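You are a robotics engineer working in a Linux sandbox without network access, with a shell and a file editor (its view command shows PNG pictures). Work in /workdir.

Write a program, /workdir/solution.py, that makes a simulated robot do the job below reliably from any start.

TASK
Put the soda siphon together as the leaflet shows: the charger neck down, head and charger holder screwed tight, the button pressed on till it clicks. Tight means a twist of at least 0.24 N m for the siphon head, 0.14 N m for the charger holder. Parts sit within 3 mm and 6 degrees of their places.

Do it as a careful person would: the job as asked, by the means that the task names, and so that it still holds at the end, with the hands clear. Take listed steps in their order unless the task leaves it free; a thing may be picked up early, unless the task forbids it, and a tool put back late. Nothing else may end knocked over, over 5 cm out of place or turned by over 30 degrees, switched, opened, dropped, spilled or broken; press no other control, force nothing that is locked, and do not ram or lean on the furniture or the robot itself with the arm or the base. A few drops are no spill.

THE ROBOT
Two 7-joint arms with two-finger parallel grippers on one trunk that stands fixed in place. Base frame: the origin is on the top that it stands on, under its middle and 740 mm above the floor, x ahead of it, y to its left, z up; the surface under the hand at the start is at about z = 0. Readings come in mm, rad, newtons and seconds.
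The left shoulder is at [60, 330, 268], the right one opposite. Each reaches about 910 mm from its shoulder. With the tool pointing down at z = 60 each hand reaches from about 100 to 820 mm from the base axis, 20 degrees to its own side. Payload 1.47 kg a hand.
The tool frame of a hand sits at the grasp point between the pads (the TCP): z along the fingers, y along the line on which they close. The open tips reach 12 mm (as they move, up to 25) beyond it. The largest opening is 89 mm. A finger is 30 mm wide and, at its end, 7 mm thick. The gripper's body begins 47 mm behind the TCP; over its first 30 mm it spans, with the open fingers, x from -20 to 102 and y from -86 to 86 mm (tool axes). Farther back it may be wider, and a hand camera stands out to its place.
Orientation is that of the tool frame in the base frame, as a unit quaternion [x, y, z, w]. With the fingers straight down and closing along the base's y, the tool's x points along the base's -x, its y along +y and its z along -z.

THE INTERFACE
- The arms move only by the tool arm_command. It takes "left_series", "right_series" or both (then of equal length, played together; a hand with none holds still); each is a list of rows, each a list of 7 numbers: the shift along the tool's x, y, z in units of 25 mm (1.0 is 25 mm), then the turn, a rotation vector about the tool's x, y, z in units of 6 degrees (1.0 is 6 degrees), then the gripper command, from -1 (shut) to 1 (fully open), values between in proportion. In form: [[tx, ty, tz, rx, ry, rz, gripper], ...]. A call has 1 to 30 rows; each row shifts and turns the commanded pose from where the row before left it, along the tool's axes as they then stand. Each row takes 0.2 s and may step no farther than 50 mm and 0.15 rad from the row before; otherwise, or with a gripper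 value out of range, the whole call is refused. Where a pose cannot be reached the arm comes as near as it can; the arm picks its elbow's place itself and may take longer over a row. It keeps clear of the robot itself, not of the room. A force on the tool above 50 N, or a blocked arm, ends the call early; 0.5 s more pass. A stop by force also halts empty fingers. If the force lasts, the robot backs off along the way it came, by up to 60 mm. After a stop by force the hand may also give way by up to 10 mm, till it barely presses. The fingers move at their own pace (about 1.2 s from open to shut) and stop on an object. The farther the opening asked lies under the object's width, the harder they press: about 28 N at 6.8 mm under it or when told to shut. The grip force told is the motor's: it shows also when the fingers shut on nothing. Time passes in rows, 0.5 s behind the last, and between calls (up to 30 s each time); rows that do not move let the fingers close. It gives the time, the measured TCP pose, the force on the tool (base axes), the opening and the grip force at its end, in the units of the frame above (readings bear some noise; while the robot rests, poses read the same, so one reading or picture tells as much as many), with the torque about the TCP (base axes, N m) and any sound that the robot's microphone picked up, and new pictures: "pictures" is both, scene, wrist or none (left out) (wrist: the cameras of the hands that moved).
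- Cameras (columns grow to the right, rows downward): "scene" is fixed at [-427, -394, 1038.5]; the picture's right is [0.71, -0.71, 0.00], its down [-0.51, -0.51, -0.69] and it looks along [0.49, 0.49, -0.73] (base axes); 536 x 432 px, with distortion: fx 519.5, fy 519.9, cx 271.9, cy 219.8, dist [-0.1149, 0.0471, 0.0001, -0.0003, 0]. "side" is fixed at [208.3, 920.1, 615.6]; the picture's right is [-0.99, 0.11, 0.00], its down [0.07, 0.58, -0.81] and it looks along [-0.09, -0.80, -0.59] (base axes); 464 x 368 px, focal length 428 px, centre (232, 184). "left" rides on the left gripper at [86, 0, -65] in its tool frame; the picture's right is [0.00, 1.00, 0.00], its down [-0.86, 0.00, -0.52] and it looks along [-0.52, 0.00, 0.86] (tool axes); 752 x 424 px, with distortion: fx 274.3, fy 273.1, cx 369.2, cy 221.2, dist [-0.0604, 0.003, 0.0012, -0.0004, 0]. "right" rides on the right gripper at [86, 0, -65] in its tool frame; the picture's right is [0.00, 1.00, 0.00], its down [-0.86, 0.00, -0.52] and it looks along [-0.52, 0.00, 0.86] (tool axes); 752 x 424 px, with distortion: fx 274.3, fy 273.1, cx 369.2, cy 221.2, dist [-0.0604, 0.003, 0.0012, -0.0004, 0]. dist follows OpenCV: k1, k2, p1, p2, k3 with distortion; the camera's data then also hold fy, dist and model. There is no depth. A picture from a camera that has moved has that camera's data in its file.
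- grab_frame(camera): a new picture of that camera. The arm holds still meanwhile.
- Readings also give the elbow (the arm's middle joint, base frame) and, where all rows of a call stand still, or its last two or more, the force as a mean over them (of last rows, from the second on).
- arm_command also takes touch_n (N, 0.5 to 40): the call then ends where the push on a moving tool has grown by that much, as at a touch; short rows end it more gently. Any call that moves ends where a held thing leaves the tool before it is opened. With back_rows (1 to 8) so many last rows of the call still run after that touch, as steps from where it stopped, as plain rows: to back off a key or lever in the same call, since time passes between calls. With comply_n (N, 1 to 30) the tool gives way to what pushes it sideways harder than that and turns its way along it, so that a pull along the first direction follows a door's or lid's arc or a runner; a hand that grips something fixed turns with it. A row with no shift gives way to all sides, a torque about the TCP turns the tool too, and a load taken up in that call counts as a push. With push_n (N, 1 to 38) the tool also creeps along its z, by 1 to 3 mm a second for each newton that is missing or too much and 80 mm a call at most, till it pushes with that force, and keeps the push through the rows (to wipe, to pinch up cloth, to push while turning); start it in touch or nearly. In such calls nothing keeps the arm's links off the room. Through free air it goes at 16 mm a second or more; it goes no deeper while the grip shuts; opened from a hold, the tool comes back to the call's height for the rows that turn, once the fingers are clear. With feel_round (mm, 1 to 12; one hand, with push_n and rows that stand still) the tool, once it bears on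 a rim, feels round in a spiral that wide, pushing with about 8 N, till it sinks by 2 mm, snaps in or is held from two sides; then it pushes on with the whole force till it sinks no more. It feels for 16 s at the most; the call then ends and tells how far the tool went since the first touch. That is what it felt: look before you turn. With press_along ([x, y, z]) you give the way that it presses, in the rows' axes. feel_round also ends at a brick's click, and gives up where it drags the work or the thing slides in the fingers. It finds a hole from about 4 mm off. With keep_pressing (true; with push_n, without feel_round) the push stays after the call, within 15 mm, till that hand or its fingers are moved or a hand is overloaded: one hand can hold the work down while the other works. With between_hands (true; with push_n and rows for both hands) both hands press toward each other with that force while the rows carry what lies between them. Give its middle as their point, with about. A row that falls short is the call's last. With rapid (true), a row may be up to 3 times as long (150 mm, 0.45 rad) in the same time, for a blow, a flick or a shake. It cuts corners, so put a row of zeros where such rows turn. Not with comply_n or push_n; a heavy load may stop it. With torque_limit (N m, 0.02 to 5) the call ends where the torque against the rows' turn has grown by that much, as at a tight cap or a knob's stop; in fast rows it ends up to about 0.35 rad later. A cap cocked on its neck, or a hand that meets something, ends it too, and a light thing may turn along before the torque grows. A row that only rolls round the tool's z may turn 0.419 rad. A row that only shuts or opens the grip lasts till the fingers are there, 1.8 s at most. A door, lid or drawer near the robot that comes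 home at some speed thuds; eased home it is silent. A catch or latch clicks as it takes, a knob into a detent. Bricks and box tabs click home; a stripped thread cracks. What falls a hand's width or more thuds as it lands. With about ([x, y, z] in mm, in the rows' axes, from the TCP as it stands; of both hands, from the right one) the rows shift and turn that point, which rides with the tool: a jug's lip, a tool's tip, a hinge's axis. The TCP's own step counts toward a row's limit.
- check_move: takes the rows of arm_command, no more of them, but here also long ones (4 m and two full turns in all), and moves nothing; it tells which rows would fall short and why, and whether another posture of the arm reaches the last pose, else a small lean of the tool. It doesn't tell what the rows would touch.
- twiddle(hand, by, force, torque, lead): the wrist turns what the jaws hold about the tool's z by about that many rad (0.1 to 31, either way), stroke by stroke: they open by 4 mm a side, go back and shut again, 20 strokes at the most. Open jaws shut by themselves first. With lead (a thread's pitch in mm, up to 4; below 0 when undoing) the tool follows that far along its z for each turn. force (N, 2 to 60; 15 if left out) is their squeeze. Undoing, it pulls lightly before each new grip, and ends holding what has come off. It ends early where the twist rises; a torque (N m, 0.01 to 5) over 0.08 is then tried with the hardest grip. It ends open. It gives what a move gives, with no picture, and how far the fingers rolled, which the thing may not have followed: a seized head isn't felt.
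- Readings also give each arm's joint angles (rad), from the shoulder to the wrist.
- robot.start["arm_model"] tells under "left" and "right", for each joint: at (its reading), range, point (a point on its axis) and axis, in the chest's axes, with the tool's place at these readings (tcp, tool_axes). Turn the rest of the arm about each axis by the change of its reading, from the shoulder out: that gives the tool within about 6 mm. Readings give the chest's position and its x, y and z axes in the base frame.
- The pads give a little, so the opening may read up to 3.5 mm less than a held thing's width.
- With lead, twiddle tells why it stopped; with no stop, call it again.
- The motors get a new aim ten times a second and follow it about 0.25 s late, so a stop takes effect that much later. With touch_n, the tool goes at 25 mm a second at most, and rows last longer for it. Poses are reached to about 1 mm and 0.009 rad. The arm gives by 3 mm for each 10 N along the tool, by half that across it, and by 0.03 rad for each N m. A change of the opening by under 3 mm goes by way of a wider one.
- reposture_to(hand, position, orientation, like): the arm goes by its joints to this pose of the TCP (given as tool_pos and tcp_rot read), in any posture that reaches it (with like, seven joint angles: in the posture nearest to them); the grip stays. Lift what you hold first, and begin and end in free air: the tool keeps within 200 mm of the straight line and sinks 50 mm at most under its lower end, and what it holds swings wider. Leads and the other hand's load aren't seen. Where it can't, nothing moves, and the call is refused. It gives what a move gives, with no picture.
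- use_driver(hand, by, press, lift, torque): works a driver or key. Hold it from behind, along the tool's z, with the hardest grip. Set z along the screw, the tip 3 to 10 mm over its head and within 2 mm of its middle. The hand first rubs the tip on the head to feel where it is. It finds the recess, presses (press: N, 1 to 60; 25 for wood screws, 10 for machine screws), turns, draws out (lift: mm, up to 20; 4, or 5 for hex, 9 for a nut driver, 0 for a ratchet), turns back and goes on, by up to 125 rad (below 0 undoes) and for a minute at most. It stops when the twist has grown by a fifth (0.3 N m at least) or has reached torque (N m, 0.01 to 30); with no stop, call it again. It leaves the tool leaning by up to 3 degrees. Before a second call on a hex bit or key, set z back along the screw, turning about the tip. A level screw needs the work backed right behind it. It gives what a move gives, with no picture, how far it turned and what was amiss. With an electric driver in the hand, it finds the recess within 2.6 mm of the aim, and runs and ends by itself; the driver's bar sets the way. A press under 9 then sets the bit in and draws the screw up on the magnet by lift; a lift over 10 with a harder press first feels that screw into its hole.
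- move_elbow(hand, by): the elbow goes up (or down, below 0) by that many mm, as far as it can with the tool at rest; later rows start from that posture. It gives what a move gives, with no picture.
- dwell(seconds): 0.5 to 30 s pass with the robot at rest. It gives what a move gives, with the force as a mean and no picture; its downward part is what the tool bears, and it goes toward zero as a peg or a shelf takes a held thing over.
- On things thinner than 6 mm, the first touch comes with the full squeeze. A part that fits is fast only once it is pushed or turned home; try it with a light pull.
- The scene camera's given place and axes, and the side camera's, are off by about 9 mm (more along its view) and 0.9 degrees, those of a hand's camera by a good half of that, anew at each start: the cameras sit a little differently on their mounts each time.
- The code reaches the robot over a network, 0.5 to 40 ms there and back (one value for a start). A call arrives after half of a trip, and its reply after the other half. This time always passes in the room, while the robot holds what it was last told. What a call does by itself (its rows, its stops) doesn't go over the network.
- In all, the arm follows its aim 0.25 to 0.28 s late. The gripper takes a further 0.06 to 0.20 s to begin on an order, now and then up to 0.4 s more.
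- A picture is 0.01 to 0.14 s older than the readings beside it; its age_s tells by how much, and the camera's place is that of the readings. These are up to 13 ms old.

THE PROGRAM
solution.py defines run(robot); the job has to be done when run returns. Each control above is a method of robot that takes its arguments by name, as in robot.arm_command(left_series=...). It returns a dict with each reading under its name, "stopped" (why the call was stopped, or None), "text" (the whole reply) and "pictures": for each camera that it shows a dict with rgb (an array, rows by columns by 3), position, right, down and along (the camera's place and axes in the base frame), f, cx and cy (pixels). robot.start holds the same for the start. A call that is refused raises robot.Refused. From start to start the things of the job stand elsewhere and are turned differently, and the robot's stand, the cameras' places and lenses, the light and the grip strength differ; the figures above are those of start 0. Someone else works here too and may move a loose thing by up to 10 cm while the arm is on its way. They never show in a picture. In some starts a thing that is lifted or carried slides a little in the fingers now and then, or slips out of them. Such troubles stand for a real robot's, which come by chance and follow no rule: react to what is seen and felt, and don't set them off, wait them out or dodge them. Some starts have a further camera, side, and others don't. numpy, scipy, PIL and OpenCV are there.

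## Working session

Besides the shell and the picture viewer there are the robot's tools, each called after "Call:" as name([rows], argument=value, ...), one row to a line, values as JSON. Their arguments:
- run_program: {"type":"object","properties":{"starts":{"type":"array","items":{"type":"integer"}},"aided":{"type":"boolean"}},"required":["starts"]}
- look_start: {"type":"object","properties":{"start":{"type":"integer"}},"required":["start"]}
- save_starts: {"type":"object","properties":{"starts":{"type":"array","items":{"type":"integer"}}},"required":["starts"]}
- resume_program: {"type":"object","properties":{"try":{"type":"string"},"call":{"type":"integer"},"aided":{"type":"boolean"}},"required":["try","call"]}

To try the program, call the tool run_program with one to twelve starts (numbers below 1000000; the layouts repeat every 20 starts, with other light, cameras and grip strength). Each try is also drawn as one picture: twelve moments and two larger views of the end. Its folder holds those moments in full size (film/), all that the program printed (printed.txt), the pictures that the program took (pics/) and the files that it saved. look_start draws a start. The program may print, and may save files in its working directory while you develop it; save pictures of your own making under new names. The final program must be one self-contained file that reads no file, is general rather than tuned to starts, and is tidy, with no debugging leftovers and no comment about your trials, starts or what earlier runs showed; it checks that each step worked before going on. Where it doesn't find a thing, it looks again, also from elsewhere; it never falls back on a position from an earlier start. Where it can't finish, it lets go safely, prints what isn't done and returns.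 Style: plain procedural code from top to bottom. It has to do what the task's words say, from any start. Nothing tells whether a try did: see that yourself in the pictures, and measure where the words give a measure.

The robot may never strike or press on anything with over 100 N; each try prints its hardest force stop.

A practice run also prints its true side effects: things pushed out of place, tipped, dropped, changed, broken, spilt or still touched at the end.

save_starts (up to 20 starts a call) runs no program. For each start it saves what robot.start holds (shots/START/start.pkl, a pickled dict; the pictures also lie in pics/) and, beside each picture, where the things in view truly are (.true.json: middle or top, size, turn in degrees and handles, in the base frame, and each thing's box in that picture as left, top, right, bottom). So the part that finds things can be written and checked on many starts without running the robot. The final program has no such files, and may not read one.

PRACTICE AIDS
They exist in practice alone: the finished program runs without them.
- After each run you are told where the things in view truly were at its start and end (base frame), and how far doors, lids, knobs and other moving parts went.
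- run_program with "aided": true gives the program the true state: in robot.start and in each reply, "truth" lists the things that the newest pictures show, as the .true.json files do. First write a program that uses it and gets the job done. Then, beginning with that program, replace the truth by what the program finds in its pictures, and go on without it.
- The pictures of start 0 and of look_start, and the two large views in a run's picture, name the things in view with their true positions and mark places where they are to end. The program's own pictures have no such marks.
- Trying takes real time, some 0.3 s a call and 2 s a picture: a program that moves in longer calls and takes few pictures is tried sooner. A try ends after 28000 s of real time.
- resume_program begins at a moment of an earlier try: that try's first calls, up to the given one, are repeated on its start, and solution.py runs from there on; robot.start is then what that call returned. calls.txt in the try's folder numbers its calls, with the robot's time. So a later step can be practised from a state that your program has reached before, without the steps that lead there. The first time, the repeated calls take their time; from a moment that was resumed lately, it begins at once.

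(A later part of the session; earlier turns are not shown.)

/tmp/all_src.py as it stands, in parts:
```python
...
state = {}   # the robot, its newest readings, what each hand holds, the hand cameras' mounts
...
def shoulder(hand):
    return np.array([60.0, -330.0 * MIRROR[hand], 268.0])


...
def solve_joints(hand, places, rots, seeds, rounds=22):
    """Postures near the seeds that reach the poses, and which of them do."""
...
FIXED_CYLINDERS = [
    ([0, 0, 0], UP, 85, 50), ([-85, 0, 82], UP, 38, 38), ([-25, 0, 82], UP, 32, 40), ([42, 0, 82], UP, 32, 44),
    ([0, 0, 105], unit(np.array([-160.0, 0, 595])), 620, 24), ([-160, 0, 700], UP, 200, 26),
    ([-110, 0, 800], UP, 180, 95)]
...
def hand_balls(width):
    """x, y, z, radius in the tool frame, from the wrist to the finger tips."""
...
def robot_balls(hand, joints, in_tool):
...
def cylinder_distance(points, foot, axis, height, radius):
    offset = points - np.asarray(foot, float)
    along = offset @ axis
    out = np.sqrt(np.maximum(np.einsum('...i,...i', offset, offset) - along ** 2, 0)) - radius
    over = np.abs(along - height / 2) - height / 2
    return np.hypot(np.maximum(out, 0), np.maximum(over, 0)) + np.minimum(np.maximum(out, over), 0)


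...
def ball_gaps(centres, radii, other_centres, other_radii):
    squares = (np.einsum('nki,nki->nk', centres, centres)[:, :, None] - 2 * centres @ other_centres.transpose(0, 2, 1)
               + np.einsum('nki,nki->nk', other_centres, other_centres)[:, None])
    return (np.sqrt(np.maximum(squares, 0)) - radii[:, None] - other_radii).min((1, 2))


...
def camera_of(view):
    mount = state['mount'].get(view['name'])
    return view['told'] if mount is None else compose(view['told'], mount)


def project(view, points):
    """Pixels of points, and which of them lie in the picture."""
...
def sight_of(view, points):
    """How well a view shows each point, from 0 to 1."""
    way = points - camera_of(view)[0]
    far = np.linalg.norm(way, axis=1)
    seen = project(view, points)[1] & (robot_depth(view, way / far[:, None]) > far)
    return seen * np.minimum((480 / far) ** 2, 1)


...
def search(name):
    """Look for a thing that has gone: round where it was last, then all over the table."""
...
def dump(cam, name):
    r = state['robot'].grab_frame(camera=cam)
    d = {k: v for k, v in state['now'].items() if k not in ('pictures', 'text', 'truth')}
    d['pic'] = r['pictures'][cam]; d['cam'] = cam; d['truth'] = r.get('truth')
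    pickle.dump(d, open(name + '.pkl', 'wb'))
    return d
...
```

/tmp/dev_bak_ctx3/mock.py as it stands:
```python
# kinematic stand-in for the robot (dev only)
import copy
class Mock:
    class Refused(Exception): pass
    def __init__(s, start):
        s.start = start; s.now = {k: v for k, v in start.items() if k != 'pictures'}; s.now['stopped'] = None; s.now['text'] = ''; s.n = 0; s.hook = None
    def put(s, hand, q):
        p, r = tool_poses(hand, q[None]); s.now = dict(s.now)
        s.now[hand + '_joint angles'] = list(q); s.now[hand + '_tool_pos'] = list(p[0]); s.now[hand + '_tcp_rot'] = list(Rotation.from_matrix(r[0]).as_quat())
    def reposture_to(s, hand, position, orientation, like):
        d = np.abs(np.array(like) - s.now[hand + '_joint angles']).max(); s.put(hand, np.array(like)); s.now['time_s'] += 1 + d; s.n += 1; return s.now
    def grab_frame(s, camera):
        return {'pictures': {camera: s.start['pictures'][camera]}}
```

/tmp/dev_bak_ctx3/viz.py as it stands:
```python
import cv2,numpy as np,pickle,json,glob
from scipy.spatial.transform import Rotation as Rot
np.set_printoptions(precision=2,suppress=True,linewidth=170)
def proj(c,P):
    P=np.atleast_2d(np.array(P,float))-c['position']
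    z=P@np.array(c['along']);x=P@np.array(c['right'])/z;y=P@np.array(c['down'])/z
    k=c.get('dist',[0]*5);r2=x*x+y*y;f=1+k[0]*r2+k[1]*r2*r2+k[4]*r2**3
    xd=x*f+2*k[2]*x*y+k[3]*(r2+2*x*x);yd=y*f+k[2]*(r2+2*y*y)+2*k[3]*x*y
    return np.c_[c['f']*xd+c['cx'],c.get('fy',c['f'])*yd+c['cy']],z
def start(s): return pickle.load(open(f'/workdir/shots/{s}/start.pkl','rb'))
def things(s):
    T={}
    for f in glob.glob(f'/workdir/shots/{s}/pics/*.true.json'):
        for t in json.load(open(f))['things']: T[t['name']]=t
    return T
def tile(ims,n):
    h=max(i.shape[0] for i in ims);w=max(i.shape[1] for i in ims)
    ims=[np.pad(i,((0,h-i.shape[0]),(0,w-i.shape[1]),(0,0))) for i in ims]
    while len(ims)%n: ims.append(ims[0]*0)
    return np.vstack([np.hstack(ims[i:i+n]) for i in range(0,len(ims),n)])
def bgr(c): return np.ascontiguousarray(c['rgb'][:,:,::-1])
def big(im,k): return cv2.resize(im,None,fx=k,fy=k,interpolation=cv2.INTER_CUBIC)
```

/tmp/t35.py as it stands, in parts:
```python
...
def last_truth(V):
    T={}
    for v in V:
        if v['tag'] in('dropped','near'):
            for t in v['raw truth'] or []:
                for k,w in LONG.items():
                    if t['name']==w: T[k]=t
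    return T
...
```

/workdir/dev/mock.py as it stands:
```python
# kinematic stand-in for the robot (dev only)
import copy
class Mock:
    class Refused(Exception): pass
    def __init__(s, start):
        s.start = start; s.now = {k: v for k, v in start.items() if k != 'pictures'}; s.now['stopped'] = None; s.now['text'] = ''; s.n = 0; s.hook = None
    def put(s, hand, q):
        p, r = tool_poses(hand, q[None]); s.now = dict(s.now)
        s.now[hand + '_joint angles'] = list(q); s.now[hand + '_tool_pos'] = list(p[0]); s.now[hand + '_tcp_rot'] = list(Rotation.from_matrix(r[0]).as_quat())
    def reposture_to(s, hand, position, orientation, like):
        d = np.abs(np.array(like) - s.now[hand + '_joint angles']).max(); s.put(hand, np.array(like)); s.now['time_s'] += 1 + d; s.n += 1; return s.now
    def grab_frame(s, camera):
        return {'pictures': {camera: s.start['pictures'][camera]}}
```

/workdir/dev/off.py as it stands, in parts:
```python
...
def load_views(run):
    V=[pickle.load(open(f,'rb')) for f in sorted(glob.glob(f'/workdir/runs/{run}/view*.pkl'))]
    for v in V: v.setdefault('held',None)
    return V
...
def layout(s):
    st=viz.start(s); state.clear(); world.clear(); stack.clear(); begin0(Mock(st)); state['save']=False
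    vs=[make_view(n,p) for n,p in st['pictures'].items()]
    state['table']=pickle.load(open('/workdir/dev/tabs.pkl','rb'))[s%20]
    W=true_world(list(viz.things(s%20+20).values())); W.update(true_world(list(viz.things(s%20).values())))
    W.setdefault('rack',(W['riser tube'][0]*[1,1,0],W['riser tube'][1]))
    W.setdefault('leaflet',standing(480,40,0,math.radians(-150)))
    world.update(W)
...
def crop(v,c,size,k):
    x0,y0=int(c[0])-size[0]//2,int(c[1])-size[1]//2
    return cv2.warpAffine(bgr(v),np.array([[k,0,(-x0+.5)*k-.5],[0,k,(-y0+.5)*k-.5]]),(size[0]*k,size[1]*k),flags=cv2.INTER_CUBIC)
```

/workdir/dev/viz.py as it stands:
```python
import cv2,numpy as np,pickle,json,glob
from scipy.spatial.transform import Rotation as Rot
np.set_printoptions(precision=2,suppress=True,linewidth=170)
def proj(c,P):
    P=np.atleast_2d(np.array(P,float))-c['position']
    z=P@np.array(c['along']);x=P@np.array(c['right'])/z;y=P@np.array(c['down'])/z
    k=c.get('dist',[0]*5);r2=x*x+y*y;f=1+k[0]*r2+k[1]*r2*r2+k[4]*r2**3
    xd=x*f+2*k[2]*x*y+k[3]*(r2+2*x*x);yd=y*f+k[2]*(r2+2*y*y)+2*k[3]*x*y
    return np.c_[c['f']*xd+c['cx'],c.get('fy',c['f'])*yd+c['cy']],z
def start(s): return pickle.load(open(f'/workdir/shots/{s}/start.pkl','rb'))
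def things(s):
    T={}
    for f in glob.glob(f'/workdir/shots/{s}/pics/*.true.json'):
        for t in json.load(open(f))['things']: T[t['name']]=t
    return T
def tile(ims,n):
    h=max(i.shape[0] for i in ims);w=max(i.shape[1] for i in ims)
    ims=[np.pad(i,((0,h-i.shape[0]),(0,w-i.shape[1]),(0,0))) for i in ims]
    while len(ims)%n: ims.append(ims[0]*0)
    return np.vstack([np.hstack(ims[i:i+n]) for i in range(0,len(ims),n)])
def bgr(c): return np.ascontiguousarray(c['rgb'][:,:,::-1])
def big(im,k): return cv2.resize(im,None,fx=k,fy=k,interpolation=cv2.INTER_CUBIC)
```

View /workdir/start0/pics/000_scene.png

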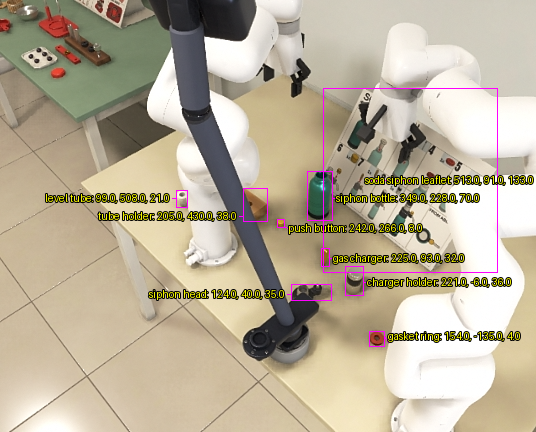

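```bash
cat > /tmp/t41.py <<'E'
import sys; sys.path.insert(0,'/workdir/dev')
exec(open('/workdir/dev/off.py').read())
import re
layout(0)
P=[]
for s in (20,24,32,36):
    P+=pickle.load(open(f'/workdir/runs/024_start{s}/probes.pkl','rb'))
rows=[]
for p in P:
    m=re.search(r'row (\d+):',p['text']); k=int(m.group(1)) if m else None
    n=p['n']; hand=p['hand']
    sh=np.linspace(0,1,n+1)[:,None]
    places=p['tool'][0]+sh*(p['goal'][0]-p['tool'][0]); rots=np.tile(p['goal'][1],(n+1,1,1))
    q=[p['q']]
    for i in range(1,n+1):
        q.append(solve_joints(hand,places[i:i+1],rots[i:i+1],q[-1][None],6)[0][0])
    q=np.array(q); c,r=robot_balls(hand,q,hand_balls(44))
    p.update(k=k,qs=q,c=c,r=r,places=places,rot=rots[0])
    base=shoulder(hand)*[1,1,0]
    p['mast']=np.linalg.norm(p['goal'][0][:2])<200
    if k:
        g=np.array([cylinder_distance(c[k,7:],*cy)-r[7:] for cy in FIXED_CYLINDERS])
        i,j=np.unravel_index(g.argmin(),g.shape)
        gs=ball_gaps(c[k:k+1,16:],r[16:],c[k:k+1,:7],r[:7])[0]
        print(hand[0],'M' if p['mast'] else 'B',k,'tcp',(places[k]-(0 if p['mast'] else base)).round(0),'z',rots[0][:,2].round(2),'x',rots[0][:,0].round(1),'gap %.0f cyl %d ball %d'%(g.min(),i,j+7),'self %.0f'%gs,'other' if 'another' in p['text'] else '')
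pickle.dump(P,open('/tmp/probes.pkl','wb'))
print('ok gaps')
for mast in (0,1):
    L=[]
    for p in P:
        if p['mast']==mast and not p['k']:
            g=np.array([cylinder_distance(p['c'][:,7:],*cy)-p['r'][7:] for cy in FIXED_CYLINDERS]); i,t,j=np.unravel_index(g.argmin(),g.shape)
            L.append((round(g.min()),int(i),int(j+7)))
    print(sorted(L)[:30])
E
python /tmp/t41.py; grep -h refused /workdir/runs/024_start*/printed.txt | cut -c1-260
```

```text
r B 14 tcp [86. 80. 92.] z [ 0.04 -0.56 -0.83] x [-0.1  0.8 -0.6] gap 32 cyl 10 ball 46 self 55 other
r B 4 tcp [ 76. -77. 169.] z [-0.56 -0.09 -0.83] x [ 0.8  0.1 -0.6] gap 23 cyl 10 ball 39 self 31 
r B 13 tcp [120.  -4. 100.] z [-0.41  0.39 -0.83] x [-0.6  0.6  0.6] gap 23 cyl 10 ball 29 self 23 other
l B 14 tcp [114. -35.  92.] z [-0.44 -0.35 -0.83] x [-0.6 -0.5  0.6] gap 30 cyl 7 ball 29 self 23 other
l B 13 tcp [-36.  93.  99.] z [ 0.26 -0.5  -0.83] x [-0.4  0.7 -0.6] gap 27 cyl 7 ball 46 self 44 other
r B 13 tcp [ 84.  58. 100.] z [-0.34 -0.45 -0.83] x [ 0.5  0.7 -0.6] gap 24 cyl 10 ball 46 self 46 other
r B 8 tcp [115. -84. 138.] z [-0.34 -0.71 -0.62] x [-0.3 -0.6  0.8] gap 20 cyl 10 ball 52 self 27 
l B 19 tcp [ -66. -116.   53.] z [ 0.56 -0.1  -0.83] x [-0.8  0.1 -0.6] gap 26 cyl 9 ball 53 self 55 
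l B 14 tcp [116. -34.  92.] z [-0.15  0.54 -0.83] x [ 0.2 -0.8 -0.6] gap 35 cyl 7 ball 57 self 56 other
l B 4 tcp [106. -10. 169.] z [-0.41  0.38 -0.83] x [ 0.6 -0.6 -0.6] gap 23 cyl 7 ball 64 self 35 
r B 20 tcp [  0. 123.  45.] z [-0.54 -0.17 -0.83] x [ 0.8  0.2 -0.6] gap 27 cyl 10 ball 52 self 45 
r B 13 tcp [102.  47. 100.] z [-0.55  0.14 -0.83] x [ 0.8 -0.2 -0.6] gap 28 cyl 10 ball 64 self 52 other
r B 1 tcp [  26. -106.  192.] z [-0.78 -0.11 -0.62] x [-0.6 -0.1  0.8] gap 10 cyl 10 ball 53 self 9 
r B 5 tcp [-86. -82. 161.] z [-0.49  0.61 -0.62] x [-0.4  0.5  0.8] gap 17 cyl 10 ball 52 self 17 
r B 13 tcp [112. -10. 100.] z [-0.45  0.34 -0.83] x [ 0.7 -0.5 -0.6] gap 29 cyl 10 ball 64 self 54 other
l B 13 tcp [ 88. -68.  99.] z [-0.55 -0.11 -0.83] x [ 0.8  0.2 -0.6] gap 25 cyl 7 ball 46 self 48 
l B 13 tcp [101.  52.  99.] z [-0.18 -0.54 -0.83] x [-0.3 -0.8  0.6] gap 18 cyl 7 ball 29 self 16 other
l B 13 tcp [-59.  92.  99.] z [-0.18 -0.53 -0.83] x [-0.3 -0.8  0.6] gap 19 cyl 7 ball 29 self 18 other
r B 13 tcp [ -9. 106. 100.] z [ 0.3  -0.48 -0.83] x [-0.4  0.7 -0.6] gap 25 cyl 10 ball 46 self 49 other
r B 20 tcp [-101.  110.   45.] z [ 0.14 -0.26 -0.96] x [ 0.5 -0.8  0.3] gap 11 cyl 10 ball 29 self 28 
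r B 19 tcp [141. -35.  53.] z [-0.24  0.18 -0.96] x [-0.8  0.6  0.3] gap 12 cyl 10 ball 29 self 25 
r B 2 tcp [133.  37. 184.] z [-0.03  0.78 -0.62] x [-0.   0.6  0.8] gap 13 cyl 10 ball 34 self 13 
l B 16 tcp [106. -54.  76.] z [ 0.04  0.56 -0.83] x [-0.1 -0.8 -0.6] gap 29 cyl 7 ball 53 self 54 other
l B 12 tcp [-83. -82. 107.] z [ 0.56  0.04 -0.83] x [-0.8 -0.1 -0.6] gap 31 cyl 9 ball 67 self 57 
l B 13 tcp [ 96. -52.  99.] z [-0.56 -0.03 -0.83] x [ 0.8  0.  -0.6] gap 27 cyl 7 ball 46 self 51 other
ok gaps
[(13, 8, 64), (13, 11, 46), (14, 11, 49), (14, 11, 64), (15, 7, 29), (15, 10, 29), (17, 8, 64), (18, 11, 49), (19, 4, 22), (19, 11, 46), (19, 11, 64), (20, 4, 22), (20, 11, 64), (21, 11, 46), (22, 8, 49), (22, 11, 64), (22, 12, 35), (23, 11, 46), (23, 11, 64), (24, 7, 29), (24, 8, 64), (24, 11, 46), (24, 11, 46), (25, 8, 46), (25, 8, 46), (25, 11, 64), (26, 4, 11), (26, 8, 46), (26, 8, 46), (26, 10, 29)]
[(1, 1, 35), (2, 1, 29), (2, 1, 52), (3, 1, 34), (3, 2, 34), (3, 3, 28), (3, 3, 29), (3, 3, 34), (4, 0, 35), (4, 1, 64), (4, 3, 28), (4, 3, 28), (4, 3, 34), (4, 3, 34), (4, 4, 18), (4, 4, 29), (5, 0, 52), (5, 1, 29), (5, 1, 34), (5, 1, 52), (5, 4, 29), (6, 1, 29), (6, 1, 29), (6, 3, 64), (6, 3, 67), (7, 1, 28), (7, 3, 46), (7, 3, 53), (8, 0, 52), (8, 2, 28)]
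[31] refused right [  36.06 -428.89  200.  ] [-1.42 -0.86  0.07  2.81 -0.15  1.76  2.8 ] it found no way there; nothing moved
[38] refused right [  58.83 -228.3   200.  ] [ 1.8  -1.01 -0.57  2.81 -0.08  1.74 -2.39] it found no way there; nothing moved
[49] refused right [ 102.86 -460.13  200.  ] [-0.05 -1.05 -0.34  2.86 -0.54  1.87  2.72] it found no way there; nothing moved
[206] refused left [150.79 389.89 200.  ] [-0.76 -0.93 -0.76  2.85  0.08  1.7  -2.25] it found no way there; nothing moved
[244] refused left [177.49 282.49 200.  ] [-0.1  -1.06 -0.68  2.96  0.17  1.65 -2.11] it found no way there; nothing moved
[72] refused right [ 104.36 -243.8   200.  ] [ 0.96 -0.8  -0.02  2.78  0.05  1.76  0.11] it found no way there; nothing moved
[89] refused right [ 150.59 -235.26  230.59] [ 0.28 -0.8  -0.14  2.73  0.29  1.79 -2.45] it found no way there; nothing moved
[225] refused left [153.05 381.29 200.  ] [-0.05 -0.88  0.08  2.82 -0.18  1.75 -0.42] it found no way there; nothing moved
[24] refused right [ 149.54 -341.79  200.  ] [ 0.51 -0.96 -0.53  2.77 -0.21  1.83  0.42] it found no way there; nothing moved
[42] refused right [ 123.36 -404.1   200.  ] [ 0.1  -0.95 -0.48  2.78 -0.32  1.88  0.13] it found no way there; nothing moved
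[74] refused right [  60.54 -229.    200.  ] [ 1.31 -0.81 -0.04  2.78  0.1   1.76  0.23] it found no way there; nothing moved
[34] refused right [  49.27 -231.9   200.  ] [ 1.55 -0.79 -0.02  2.77  0.05  1.76  0.11] it found no way there; nothing moved
[43] refused right [   0.37 -409.96  200.  ] [-1.33 -0.93 -0.51  2.76 -0.29  1.85  0.21] it found no way there; nothing moved
[44] refused right [  50.64 -428.75  200.  ] [-2.05 -0.96  0.57  2.78  0.13  1.77 -0.62] it found no way there; nothing moved
[57] refused right [ 136.68 -223.02  200.  ] [ 1.95 -0.93  0.23  2.97 -0.42  1.77  2.41] it found no way there; nothing moved
[275] refused left [101.39 428.51 200.  ] [-1.09 -1.06 -0.57  2.84 -0.04  1.71 -2.27] it found no way there; nothing moved
[275] refused left [103.2 425.3 200. ] [-0.98 -1.03 -0.57  2.82 -0.07  1.72 -2.34] it found no way there; nothing moved
[279] refused left [-32.5  223.15 200.  ] [ 1.4  -0.86 -0.24  2.93  0.44  1.72 -2.41] it found no way there; nothing moved
```

```bash
cat > /tmp/t42.py <<'E'
import pickle,numpy as np,re
P=pickle.load(open('/tmp/probes.pkl','rb'))
L=[]
for p in P:
    if p['mast']: continue
    base=np.array([60,330 if p['hand']=='left' else -330,0.])
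    g=p['goal'][0]-base; r=np.hypot(*g[:2]); u=g*[1,1,0]/r
    z=p['rot'][:,2]
    m=re.search(r'fall short: row ([\d, ]+) \(',p['text']); s=re.search(r'short by (\d+) mm',p['text'])
    L.append((r,p['hand'][0],np.degrees(np.arctan2(g[1],g[0]))*(1 if p['hand']=='right' else -1),z@u,z[2],p['rot'][:,0]@u,p['k'],m and m.group(1).split(', ')[-1],s and s.group(1),p['qs'][13][3],'other' if 'another' in p['text'] else ''))
for l in sorted(L): print('r %.0f %s az %4.0f in %.2f zz %.2f xr %.1f'%l[:6],l[6:9] if l[6] else '','q4 %.2f'%l[9],l[10])
E
python /tmp/t42.py
```

```text
r 99 l az -111 in -0.56 zz -0.83 xr 0.8 (13, '22', None) q4 2.96 other
r 102 r az   35 in -0.54 zz -0.83 xr 0.8 (13, '22', None) q4 2.96 other
r 103 l az   76 in -0.56 zz -0.83 xr 0.8  q4 2.94 
r 105 l az  -94 in -0.56 zz -0.83 xr 0.8  q4 2.94 
r 105 r az   73 in -0.56 zz -0.83 xr 0.8  q4 2.93 
r 107 r az   95 in -0.50 zz -0.83 xr 0.7 (13, '22', None) q4 2.96 other
r 107 l az    5 in -0.45 zz -0.83 xr 0.7 (4, '22', None) q4 2.96 
r 108 r az  -45 in -0.33 zz -0.83 xr 0.5 (4, '22', None) q4 3.02 
r 109 r az  -76 in -0.08 zz -0.62 xr -0.1 (1, '22', None) q4 2.99 
r 109 l az   29 in -0.48 zz -0.83 xr 0.7 (13, '22', None) q4 2.96 other
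r 110 l az -122 in -0.35 zz -0.83 xr -0.5 (13, '22', None) q4 3.01 other
r 111 l az   38 in -0.37 zz -0.83 xr 0.5 (13, '22', None) q4 3.00 
r 111 r az   79 in -0.48 zz -0.83 xr 0.7  q4 2.96 
r 112 r az   25 in -0.44 zz -0.83 xr 0.6 (13, '22', None) q4 2.97 other
r 112 r az   -5 in -0.48 zz -0.83 xr 0.7 (13, '22', None) q4 2.96 other
r 113 l az  -42 in -0.56 zz -0.83 xr 0.8  q4 2.91 
r 113 r az   10 in -0.56 zz -0.83 xr 0.8  q4 2.91 
r 113 l az  -27 in -0.40 zz -0.83 xr -0.6 (13, '22', None) q4 2.98 other
r 115 r az  -67 in -0.41 zz -0.83 xr -0.6  q4 2.97 
r 115 r az  -55 in -0.40 zz -0.83 xr 0.6  q4 2.95 
r 115 r az   86 in -0.54 zz -0.83 xr 0.8  q4 2.91 
r 115 r az   69 in -0.55 zz -0.83 xr 0.8  q4 2.91 
r 117 l az -136 in -0.49 zz -0.83 xr -0.7  q4 2.94 
r 117 l az -121 in -0.55 zz -0.83 xr 0.8  q4 2.91 
r 117 l az  135 in -0.43 zz -0.83 xr 0.6 (12, '22', None) q4 2.96 
r 117 r az   43 in -0.36 zz -0.83 xr 0.5 (14, '22', None) q4 2.97 other
r 118 r az -109 in -0.53 zz -0.83 xr 0.8  q4 2.91 
r 119 r az -136 in -0.07 zz -0.62 xr -0.1 (5, '22', None) q4 2.97 
r 119 r az  -93 in -0.56 zz -0.83 xr 0.8  q4 2.90 
r 119 l az   27 in -0.22 zz -0.83 xr 0.3 (16, '19', None) q4 3.04 other
r 119 r az   26 in -0.46 zz -0.83 xr 0.7  q4 2.94 
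r 119 r az  120 in -0.34 zz -0.83 xr -0.5  q4 2.99 
r 119 r az   64 in -0.53 zz -0.83 xr 0.8  q4 2.90 
r 120 l az   17 in -0.32 zz -0.83 xr -0.5 (14, '22', None) q4 3.00 other
r 120 r az   -2 in -0.42 zz -0.83 xr -0.6 (13, '22', None) q4 2.95 other
r 121 r az   64 in -0.48 zz -0.83 xr 0.7  q4 2.91 
r 121 l az   16 in -0.30 zz -0.83 xr 0.4 (14, '22', None) q4 2.97 other
r 121 r az  -79 in -0.32 zz -0.83 xr 0.5  q4 3.00 
r 121 r az  108 in -0.52 zz -0.83 xr 0.8  q4 2.91 
r 122 r az  -57 in -0.54 zz -0.83 xr 0.8  q4 2.90 
r 123 r az   90 in -0.17 zz -0.83 xr 0.3 (20, '22', None) q4 3.06 
r 123 l az  -56 in -0.43 zz -0.83 xr -0.6  q4 2.94 
r 126 r az  -72 in -0.44 zz -0.83 xr -0.6  q4 2.93 
r 126 l az   68 in -0.39 zz -0.83 xr 0.6  q4 2.92 
r 127 l az -108 in -0.28 zz -0.83 xr 0.4  q4 3.00 
r 127 r az   47 in -0.30 zz -0.83 xr 0.4  q4 2.96 
r 127 l az  -80 in -0.28 zz -0.83 xr 0.4  q4 3.00 
r 129 r az -132 in -0.41 zz -0.83 xr -0.6  q4 2.94 
r 129 r az  108 in -0.34 zz -0.83 xr 0.5  q4 2.97 
r 129 r az   44 in -0.53 zz -0.83 xr 0.8  q4 2.89 
r 130 r az  -26 in -0.17 zz -0.83 xr -0.3  q4 3.05 
r 130 r az  -20 in -0.51 zz -0.83 xr -0.8  q4 2.88 
r 130 l az  124 in -0.18 zz -0.62 xr -0.1  q4 2.90 
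r 131 l az  -12 in -0.47 zz -0.83 xr 0.7  q4 2.90 
r 131 l az   44 in -0.06 zz -0.62 xr -0.0  q4 2.96 
r 131 r az    1 in -0.52 zz -0.83 xr 0.8  q4 2.88 
r 131 l az   38 in -0.50 zz -0.83 xr -0.7  q4 2.89 
r 131 l az -126 in -0.54 zz -0.83 xr 0.8  q4 2.85 
r 132 r az  -36 in -0.56 zz -0.83 xr 0.8  q4 2.85 
r 132 r az    7 in -0.55 zz -0.83 xr 0.8  q4 2.86 
r 132 l az   76 in -0.56 zz -0.83 xr -0.8  q4 2.85 
r 133 l az  120 in -0.19 zz -0.83 xr 0.3 (19, '22', None) q4 3.03 
r 134 r az  125 in -0.50 zz -0.62 xr -0.4  q4 2.76 
r 135 r az -132 in -0.26 zz -0.83 xr -0.4  q4 2.99 
r 135 r az  -54 in -0.56 zz -0.83 xr 0.8  q4 2.84 
r 136 r az  -40 in -0.30 zz -0.83 xr 0.4  q4 2.97 
r 136 l az  -37 in -0.53 zz -0.83 xr -0.8  q4 2.85 
r 136 r az   -0 in -0.33 zz -0.62 xr -0.3  q4 2.82 
r 136 r az  130 in -0.56 zz -0.83 xr 0.8  q4 2.84 
r 137 r az   60 in -0.36 zz -0.83 xr 0.5  q4 2.94 
r 137 l az    3 in -0.49 zz -0.83 xr 0.7  q4 2.88 
r 137 r az -109 in -0.35 zz -0.83 xr 0.5  q4 2.91 
r 137 r az -104 in -0.54 zz -0.83 xr -0.8  q4 2.85 
r 138 r az   15 in 0.18 zz -0.62 xr 0.1 (2, '22', None) q4 3.09 
r 138 r az   54 in -0.27 zz -0.83 xr -0.4  q4 2.98 
r 138 l az   13 in -0.56 zz -0.83 xr -0.8  q4 2.83 
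r 138 l az  134 in -0.14 zz -0.83 xr 0.2  q4 3.04 
r 138 r az  -78 in -0.55 zz -0.83 xr -0.8  q4 2.84 
r 138 r az  -71 in -0.05 zz -0.62 xr -0.0  q4 2.97 
r 139 r az   72 in -0.08 zz -0.83 xr 0.1  q4 3.07 
r 140 r az    8 in -0.17 zz -0.83 xr -0.2  q4 2.99 
r 140 r az -134 in -0.03 zz -0.83 xr -0.0  q4 3.06 
r 140 r az  -56 in -0.55 zz -0.83 xr 0.8  q4 2.83 
r 141 l az -122 in -0.56 zz -0.83 xr 0.8  q4 2.82 
r 141 r az   14 in -0.15 zz -0.83 xr -0.2  q4 3.00 
r 141 l az  129 in -0.33 zz -0.83 xr -0.5  q4 2.94 
r 141 l az   -5 in -0.52 zz -0.83 xr -0.8  q4 2.84 
r 142 r az   21 in -0.56 zz -0.83 xr -0.8  q4 2.82 
r 142 l az  119 in -0.20 zz -0.83 xr 0.3  q4 3.01 
r 142 r az  -36 in 0.14 zz -0.62 xr 0.1 (8, '22', None) q4 3.05 
r 142 r az -107 in -0.36 zz -0.62 xr -0.3  q4 2.80 
r 142 r az  -53 in -0.32 zz -0.83 xr 0.5  q4 2.91 
r 144 r az  -25 in -0.56 zz -0.83 xr 0.8  q4 2.81 
r 144 r az   59 in -0.47 zz -0.83 xr -0.7  q4 2.86 
r 145 r az  -88 in -0.39 zz -0.83 xr -0.6  q4 2.90 
r 145 r az -108 in -0.30 zz -0.96 xr 1.0  q4 3.04 
r 145 r az  -14 in -0.27 zz -0.96 xr -0.9 (19, '22', None) q4 3.03 
r 145 r az   45 in -0.49 zz -0.83 xr 0.7  q4 2.83 
r 145 r az    9 in -0.47 zz -0.83 xr 0.7  q4 2.86 
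r 145 r az  -77 in -0.53 zz -0.83 xr -0.8  q4 2.83 
r 145 r az -106 in -0.28 zz -0.96 xr 0.9  q4 3.03 
r 146 l az  129 in -0.13 zz -0.83 xr -0.2  q4 3.03 
r 147 l az  -37 in -0.30 zz -0.96 xr 1.0  q4 3.03 
r 147 r az  -30 in -0.42 zz -0.83 xr -0.6  q4 2.88 
r 148 l az -129 in -0.03 zz -0.62 xr -0.0  q4 2.90 
r 149 r az   69 in -0.27 zz -0.96 xr -0.9  q4 3.02 
r 149 r az -130 in -0.41 zz -0.83 xr 0.6  q4 2.85 
r 149 r az  132 in -0.29 zz -0.96 xr -0.9 (20, '22', None) q4 3.03 
r 150 l az   27 in -0.28 zz -0.96 xr 0.9  q4 3.02 
```

```bash
cd /workdir/dev; cat x_drop.py; cat /tmp/t35.py
cat > /tmp/t43.py <<'E'
import sys; sys.path.insert(0,'/workdir/dev')
exec(open('/workdir/dev/off.py').read())
for s in (20,21,23,25,27,34):
    V=load_views(f'023_start{s}')
    print(s,' '.join(f"{v['n']}:{v['tag']}" for v in V if v['tag']))
print(V[-1]['raw truth'][0])
E
python /tmp/t43.py | cut -c1-900
```

```text
def run(robot):
    for known in (state, world, stack):
        known.clear()
    state.update({'robot': robot, 'now': robot.start, 'dice': np.random.default_rng(0), 'mount': {}, 'heard': '',
                  'width': dict.fromkeys(HANDS, WIDEST), 'load': dict.fromkeys(HANDS), 'last seen': {}, 'dead ends': [],
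                  'trail': {hand: [] for hand in HANDS}, 'way back': {hand: [] for hand in HANDS}})
    views = [make_view(name, picture) for name, picture in robot.start['pictures'].items()]
    [keep_view(view, robot.start) for view in views]
    take_stock(views)
    dice = np.random.default_rng(int(abs(world['bottle'][0][0]) * 10))
    used = []
    for name in ('head', 'holder', 'riser tube', 'charger', 'level tube', 'button', 'gasket'):
        try:
            hand = fetch(name)
            spots = table_cells(20, 130).reshape(-1, 3)
            spots = spots[(room_distance(spots + UP * 30) > 100) & (room_distance(spots + UP * 200) > 100) & (np.linalg.norm(spots - [250, 0, 0], axis=1) < 520)]
            for spot in dice.permutation(spots)[:40]:
                if any(np.linalg.norm(spot - u) < 110 for u in used): continue
                h, d = dice.uniform(70, 200), heading(dice.uniform(0, 6.3))
                paths = [[shifted(compose(standing(*spot[:2], h, yaw), invert(state['load'][hand][1])), k * d) for k in (-50, 30)] for yaw in YAWS]
                way = best_way(hand, paths, GRASP[name][2], (), None, state['load'][hand])
                if way and way['rating'] > 15 and travel(hand, way['postures'][0]): break
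            used.append(spot)
            state['load'][hand] = None
            rows = rows_to(hand, way['path'][1], 20)
            for r in rows[1:]: r[6] = 1.0
            state['width'][hand] = WIDEST
            play(hand, rows + still_rows(hand, 12))
            r = robot.grab_frame(camera='scene')
            log('dropped', name, spot, 'h %.0f' % h, [(t['centre'], t['tilt'], t['yaw'], t['foot_top_z']) for t in r['truth'] if t['name'] == LONG[name]])
        except Trouble as trouble:
            print('Trouble', trouble); get_clear()
    state['tag'] = 'dropped'
    survey(14)
    for spot in used[:4]:
        state['tag'] = 'near'
        survey(3, spot)
exec(open('/workdir/dev/off.py').read())
R=['023_start%d'%s for s in (20,21,23,25,27,34)]
def last_truth(V):
    T={}
    for v in V:
        if v['tag'] in('dropped','near'):
            for t in v['raw truth'] or []:
                for k,w in LONG.items():
                    if t['name']==w: T[k]=t
    return T
if __name__=='__main__':
  ims=[]
  for run,name in [(R[0],'head'),(R[5],'head'),(R[1],'head'),(R[4],'head'),(R[0],'riser tube'),(R[4],'riser tube')]:
    V=load_views(run); T=last_truth(V); layout(0); state['mount']=V[-1]['mounts']; c=np.array(T[name]['centre']); print(T[name])
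    vs=sorted([v for v in V if v['tag'] in('dropped','near') and project(v,c)[1]],key=lambda v:np.linalg.norm(camera_of(v)[0]-c))[:4]
    ims+=[crop(v,project(v,c)[0],(110,90),4) for v in vs]+[np.zeros((9,9,3),np.uint8)]*(4-len(vs))
  cv2.imwrite('/workdir/v/a.png',cv2.resize(tile(ims,4),None,fx=.75,fy=.75,interpolation=cv2.INTER_AREA))
20 24:dropped 25:dropped 26:dropped 27:dropped 28:dropped 29:dropped 30:dropped 31:dropped 32:dropped 33:dropped 34:dropped 35:dropped 36:dropped 37:dropped 38:near 39:near 40:near 41:near 42:near 43:near 44:near 45:near 46:near 47:near 48:near 49:near
21 24:dropped 25:dropped 26:dropped 27:dropped 28:dropped 29:dropped 30:dropped 31:dropped 32:dropped 33:dropped 34:dropped 35:dropped 36:dropped 37:dropped 38:near 39:near 40:near 41:near 42:near 43:near 44:near 45:near 46:near 47:near 48:near 49:near
23 24:dropped 25:dropped 26:dropped 27:dropped 28:dropped 29:dropped 30:dropped 31:dropped 32:dropped 33:dropped 34:dropped 35:dropped 36:dropped 37:dropped 38:near 39:near 40:near 41:near 42:near 43:near 44:near 45:near 46:near 47:near 48:near 49:near
25 24:dropped 25:dropped 26:dropped 27:dropped 28:dropped 29:dropped 30:dropped 31:dropped 32:dropped 33:dropped 34:dropped 35:dropped 36:dropped 37:dropped 38:near 39:near 40:near 41:near 42:near 43:near 44:near 45:near 46:near 47:near 48:near 49:near
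27 24:dropped 25:dropped 26:dropped 27:dropped 28:dropped 29:dropped 30:dropped 31:dropped 32:dropped 33:dropped 34:dropped 35:dropped 36:dropped 37:dropped 38:near 39:near 40:near 41:near 42:near 43:near 44:near 45:near 46:near 47:near 48:near 49:near
34 24:dropped 25:dropped 26:dropped 27:dropped 28:dropped 29:dropped 30:dropped 31:dropped 32:dropped 33:dropped 34:dropped 35:dropped 36:dropped 37:dropped 38:near 39:near 40:near 41:near 42:near 43:near 44:near 45:near 46:near 47:near 48:near 49:near
{'name': 'siphon bottle', 'centre': [128.0, -173.0, 70.0], 'size': [60.0, 60.0, 140.0], 'yaw': 62.0, 'tilt': 0, 'foot_top_z': [0.0, 140.0]}
```

```bash
cd /workdir/dev; cat > /tmp/t44.py <<'E'
exec(open('/tmp/t35.py').read().split("if __name__")[0])
for run in R:
    V=load_views(run); T=last_truth(V)
    print(run,' | '.join(f"{k[:5]} {np.array(t['centre']).astype(int)} t{t['tilt']} y{t['yaw']:.0f}" for k,t in T.items() if k not in('leaflet','rack','bottle')).replace('  ',' '))
ims=[]
for name in ('level tube','button','charger','holder','riser tube','head'):
  for run in R:
    V=load_views(run); T=last_truth(V); layout(0); state['mount']=V[-1]['mounts']
    if name not in T: ims.append(np.zeros((9,9,3),np.uint8)); continue
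    c=np.array(T[name]['centre'])
    vs=sorted([v for v in V if v['tag'] in('dropped','near') and sight_of(v,c[None])[0]>0],key=lambda v:np.linalg.norm(camera_of(v)[0]-c))[:1]
    k={'button':8,'riser tube':2,'head':2}.get(name,4)
    ims+=[crop(v,project(v,c)[0],(240//k,176//k),k) for v in vs] or [np.zeros((9,9,3),np.uint8)]
cv2.imwrite('/workdir/v/a.png',tile(ims,6))
E
python /tmp/t44.py
```

```text
023_start20 level [273 201 15] t81 y-48 | riser [225 13  9] t86 y124 | gaske [164 -98  4] t0 y114 | charg [ 573 -211  9] t90 y126 | head [ 776 -392  39] t90 y-53 | butto [ 258 -244  8] t0 y159 | holde [ 334 -207  36] t0 y178
023_start21 level [467 318 15] t81 y-37 | riser [357 -86  9] t86 y51 | gaske [ 174 -593  4] t0 y84 | charg [271 227  9] t90 y56 | head [ 306 -131  18] t90 y-34 | butto [105 249  9] t89 y5 | holde [ 441 -388  18] t90 y-46
023_start23 level [236 -79 21] t180 y165 | riser [ 374 -559  9] t86 y42 | gaske [586 255  4] t0 y113 | charg [ 204 -533  9] t90 y-22 | head [ 178 -361  35] t0 y-75 | butto [448 107  8] t0 y32 | holde [380 233 36] t0 y-170
023_start25 level [557 461 21] t180 y179 | riser [448 168  9] t86 y-2 | gaske [383 230  4] t180 y-6 | charg [499 239  9] t90 y-144 | head [ 230 -353  35] t0 y46 | butto [240 334  8] t0 y23 | holde [635 93 18] t90 y-148
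023_start27 level [492 145 14] t81 y69 | riser [ 195 -338  9] t86 y147 | gaske [467 177  4] t0 y-85 | charg [641 176  9] t90 y-138 | head [462 -97 20] t92 y-73 | butto [ 88 -382  8] t0 y43 | holde [343 226 18] t90 y-74
023_start34 level [383 308 15] t81 y47 | riser [ 483 -444  9] t86 y-16 | gaske [ 379 -382  4] t0 y-8 | charg [ 197 -308  9] t90 y-76 | head [270 109 23] t139 y72 | butto [ 408 -401  8] t180 y127 | holde [ 114 -554  18] t90 y-4
```

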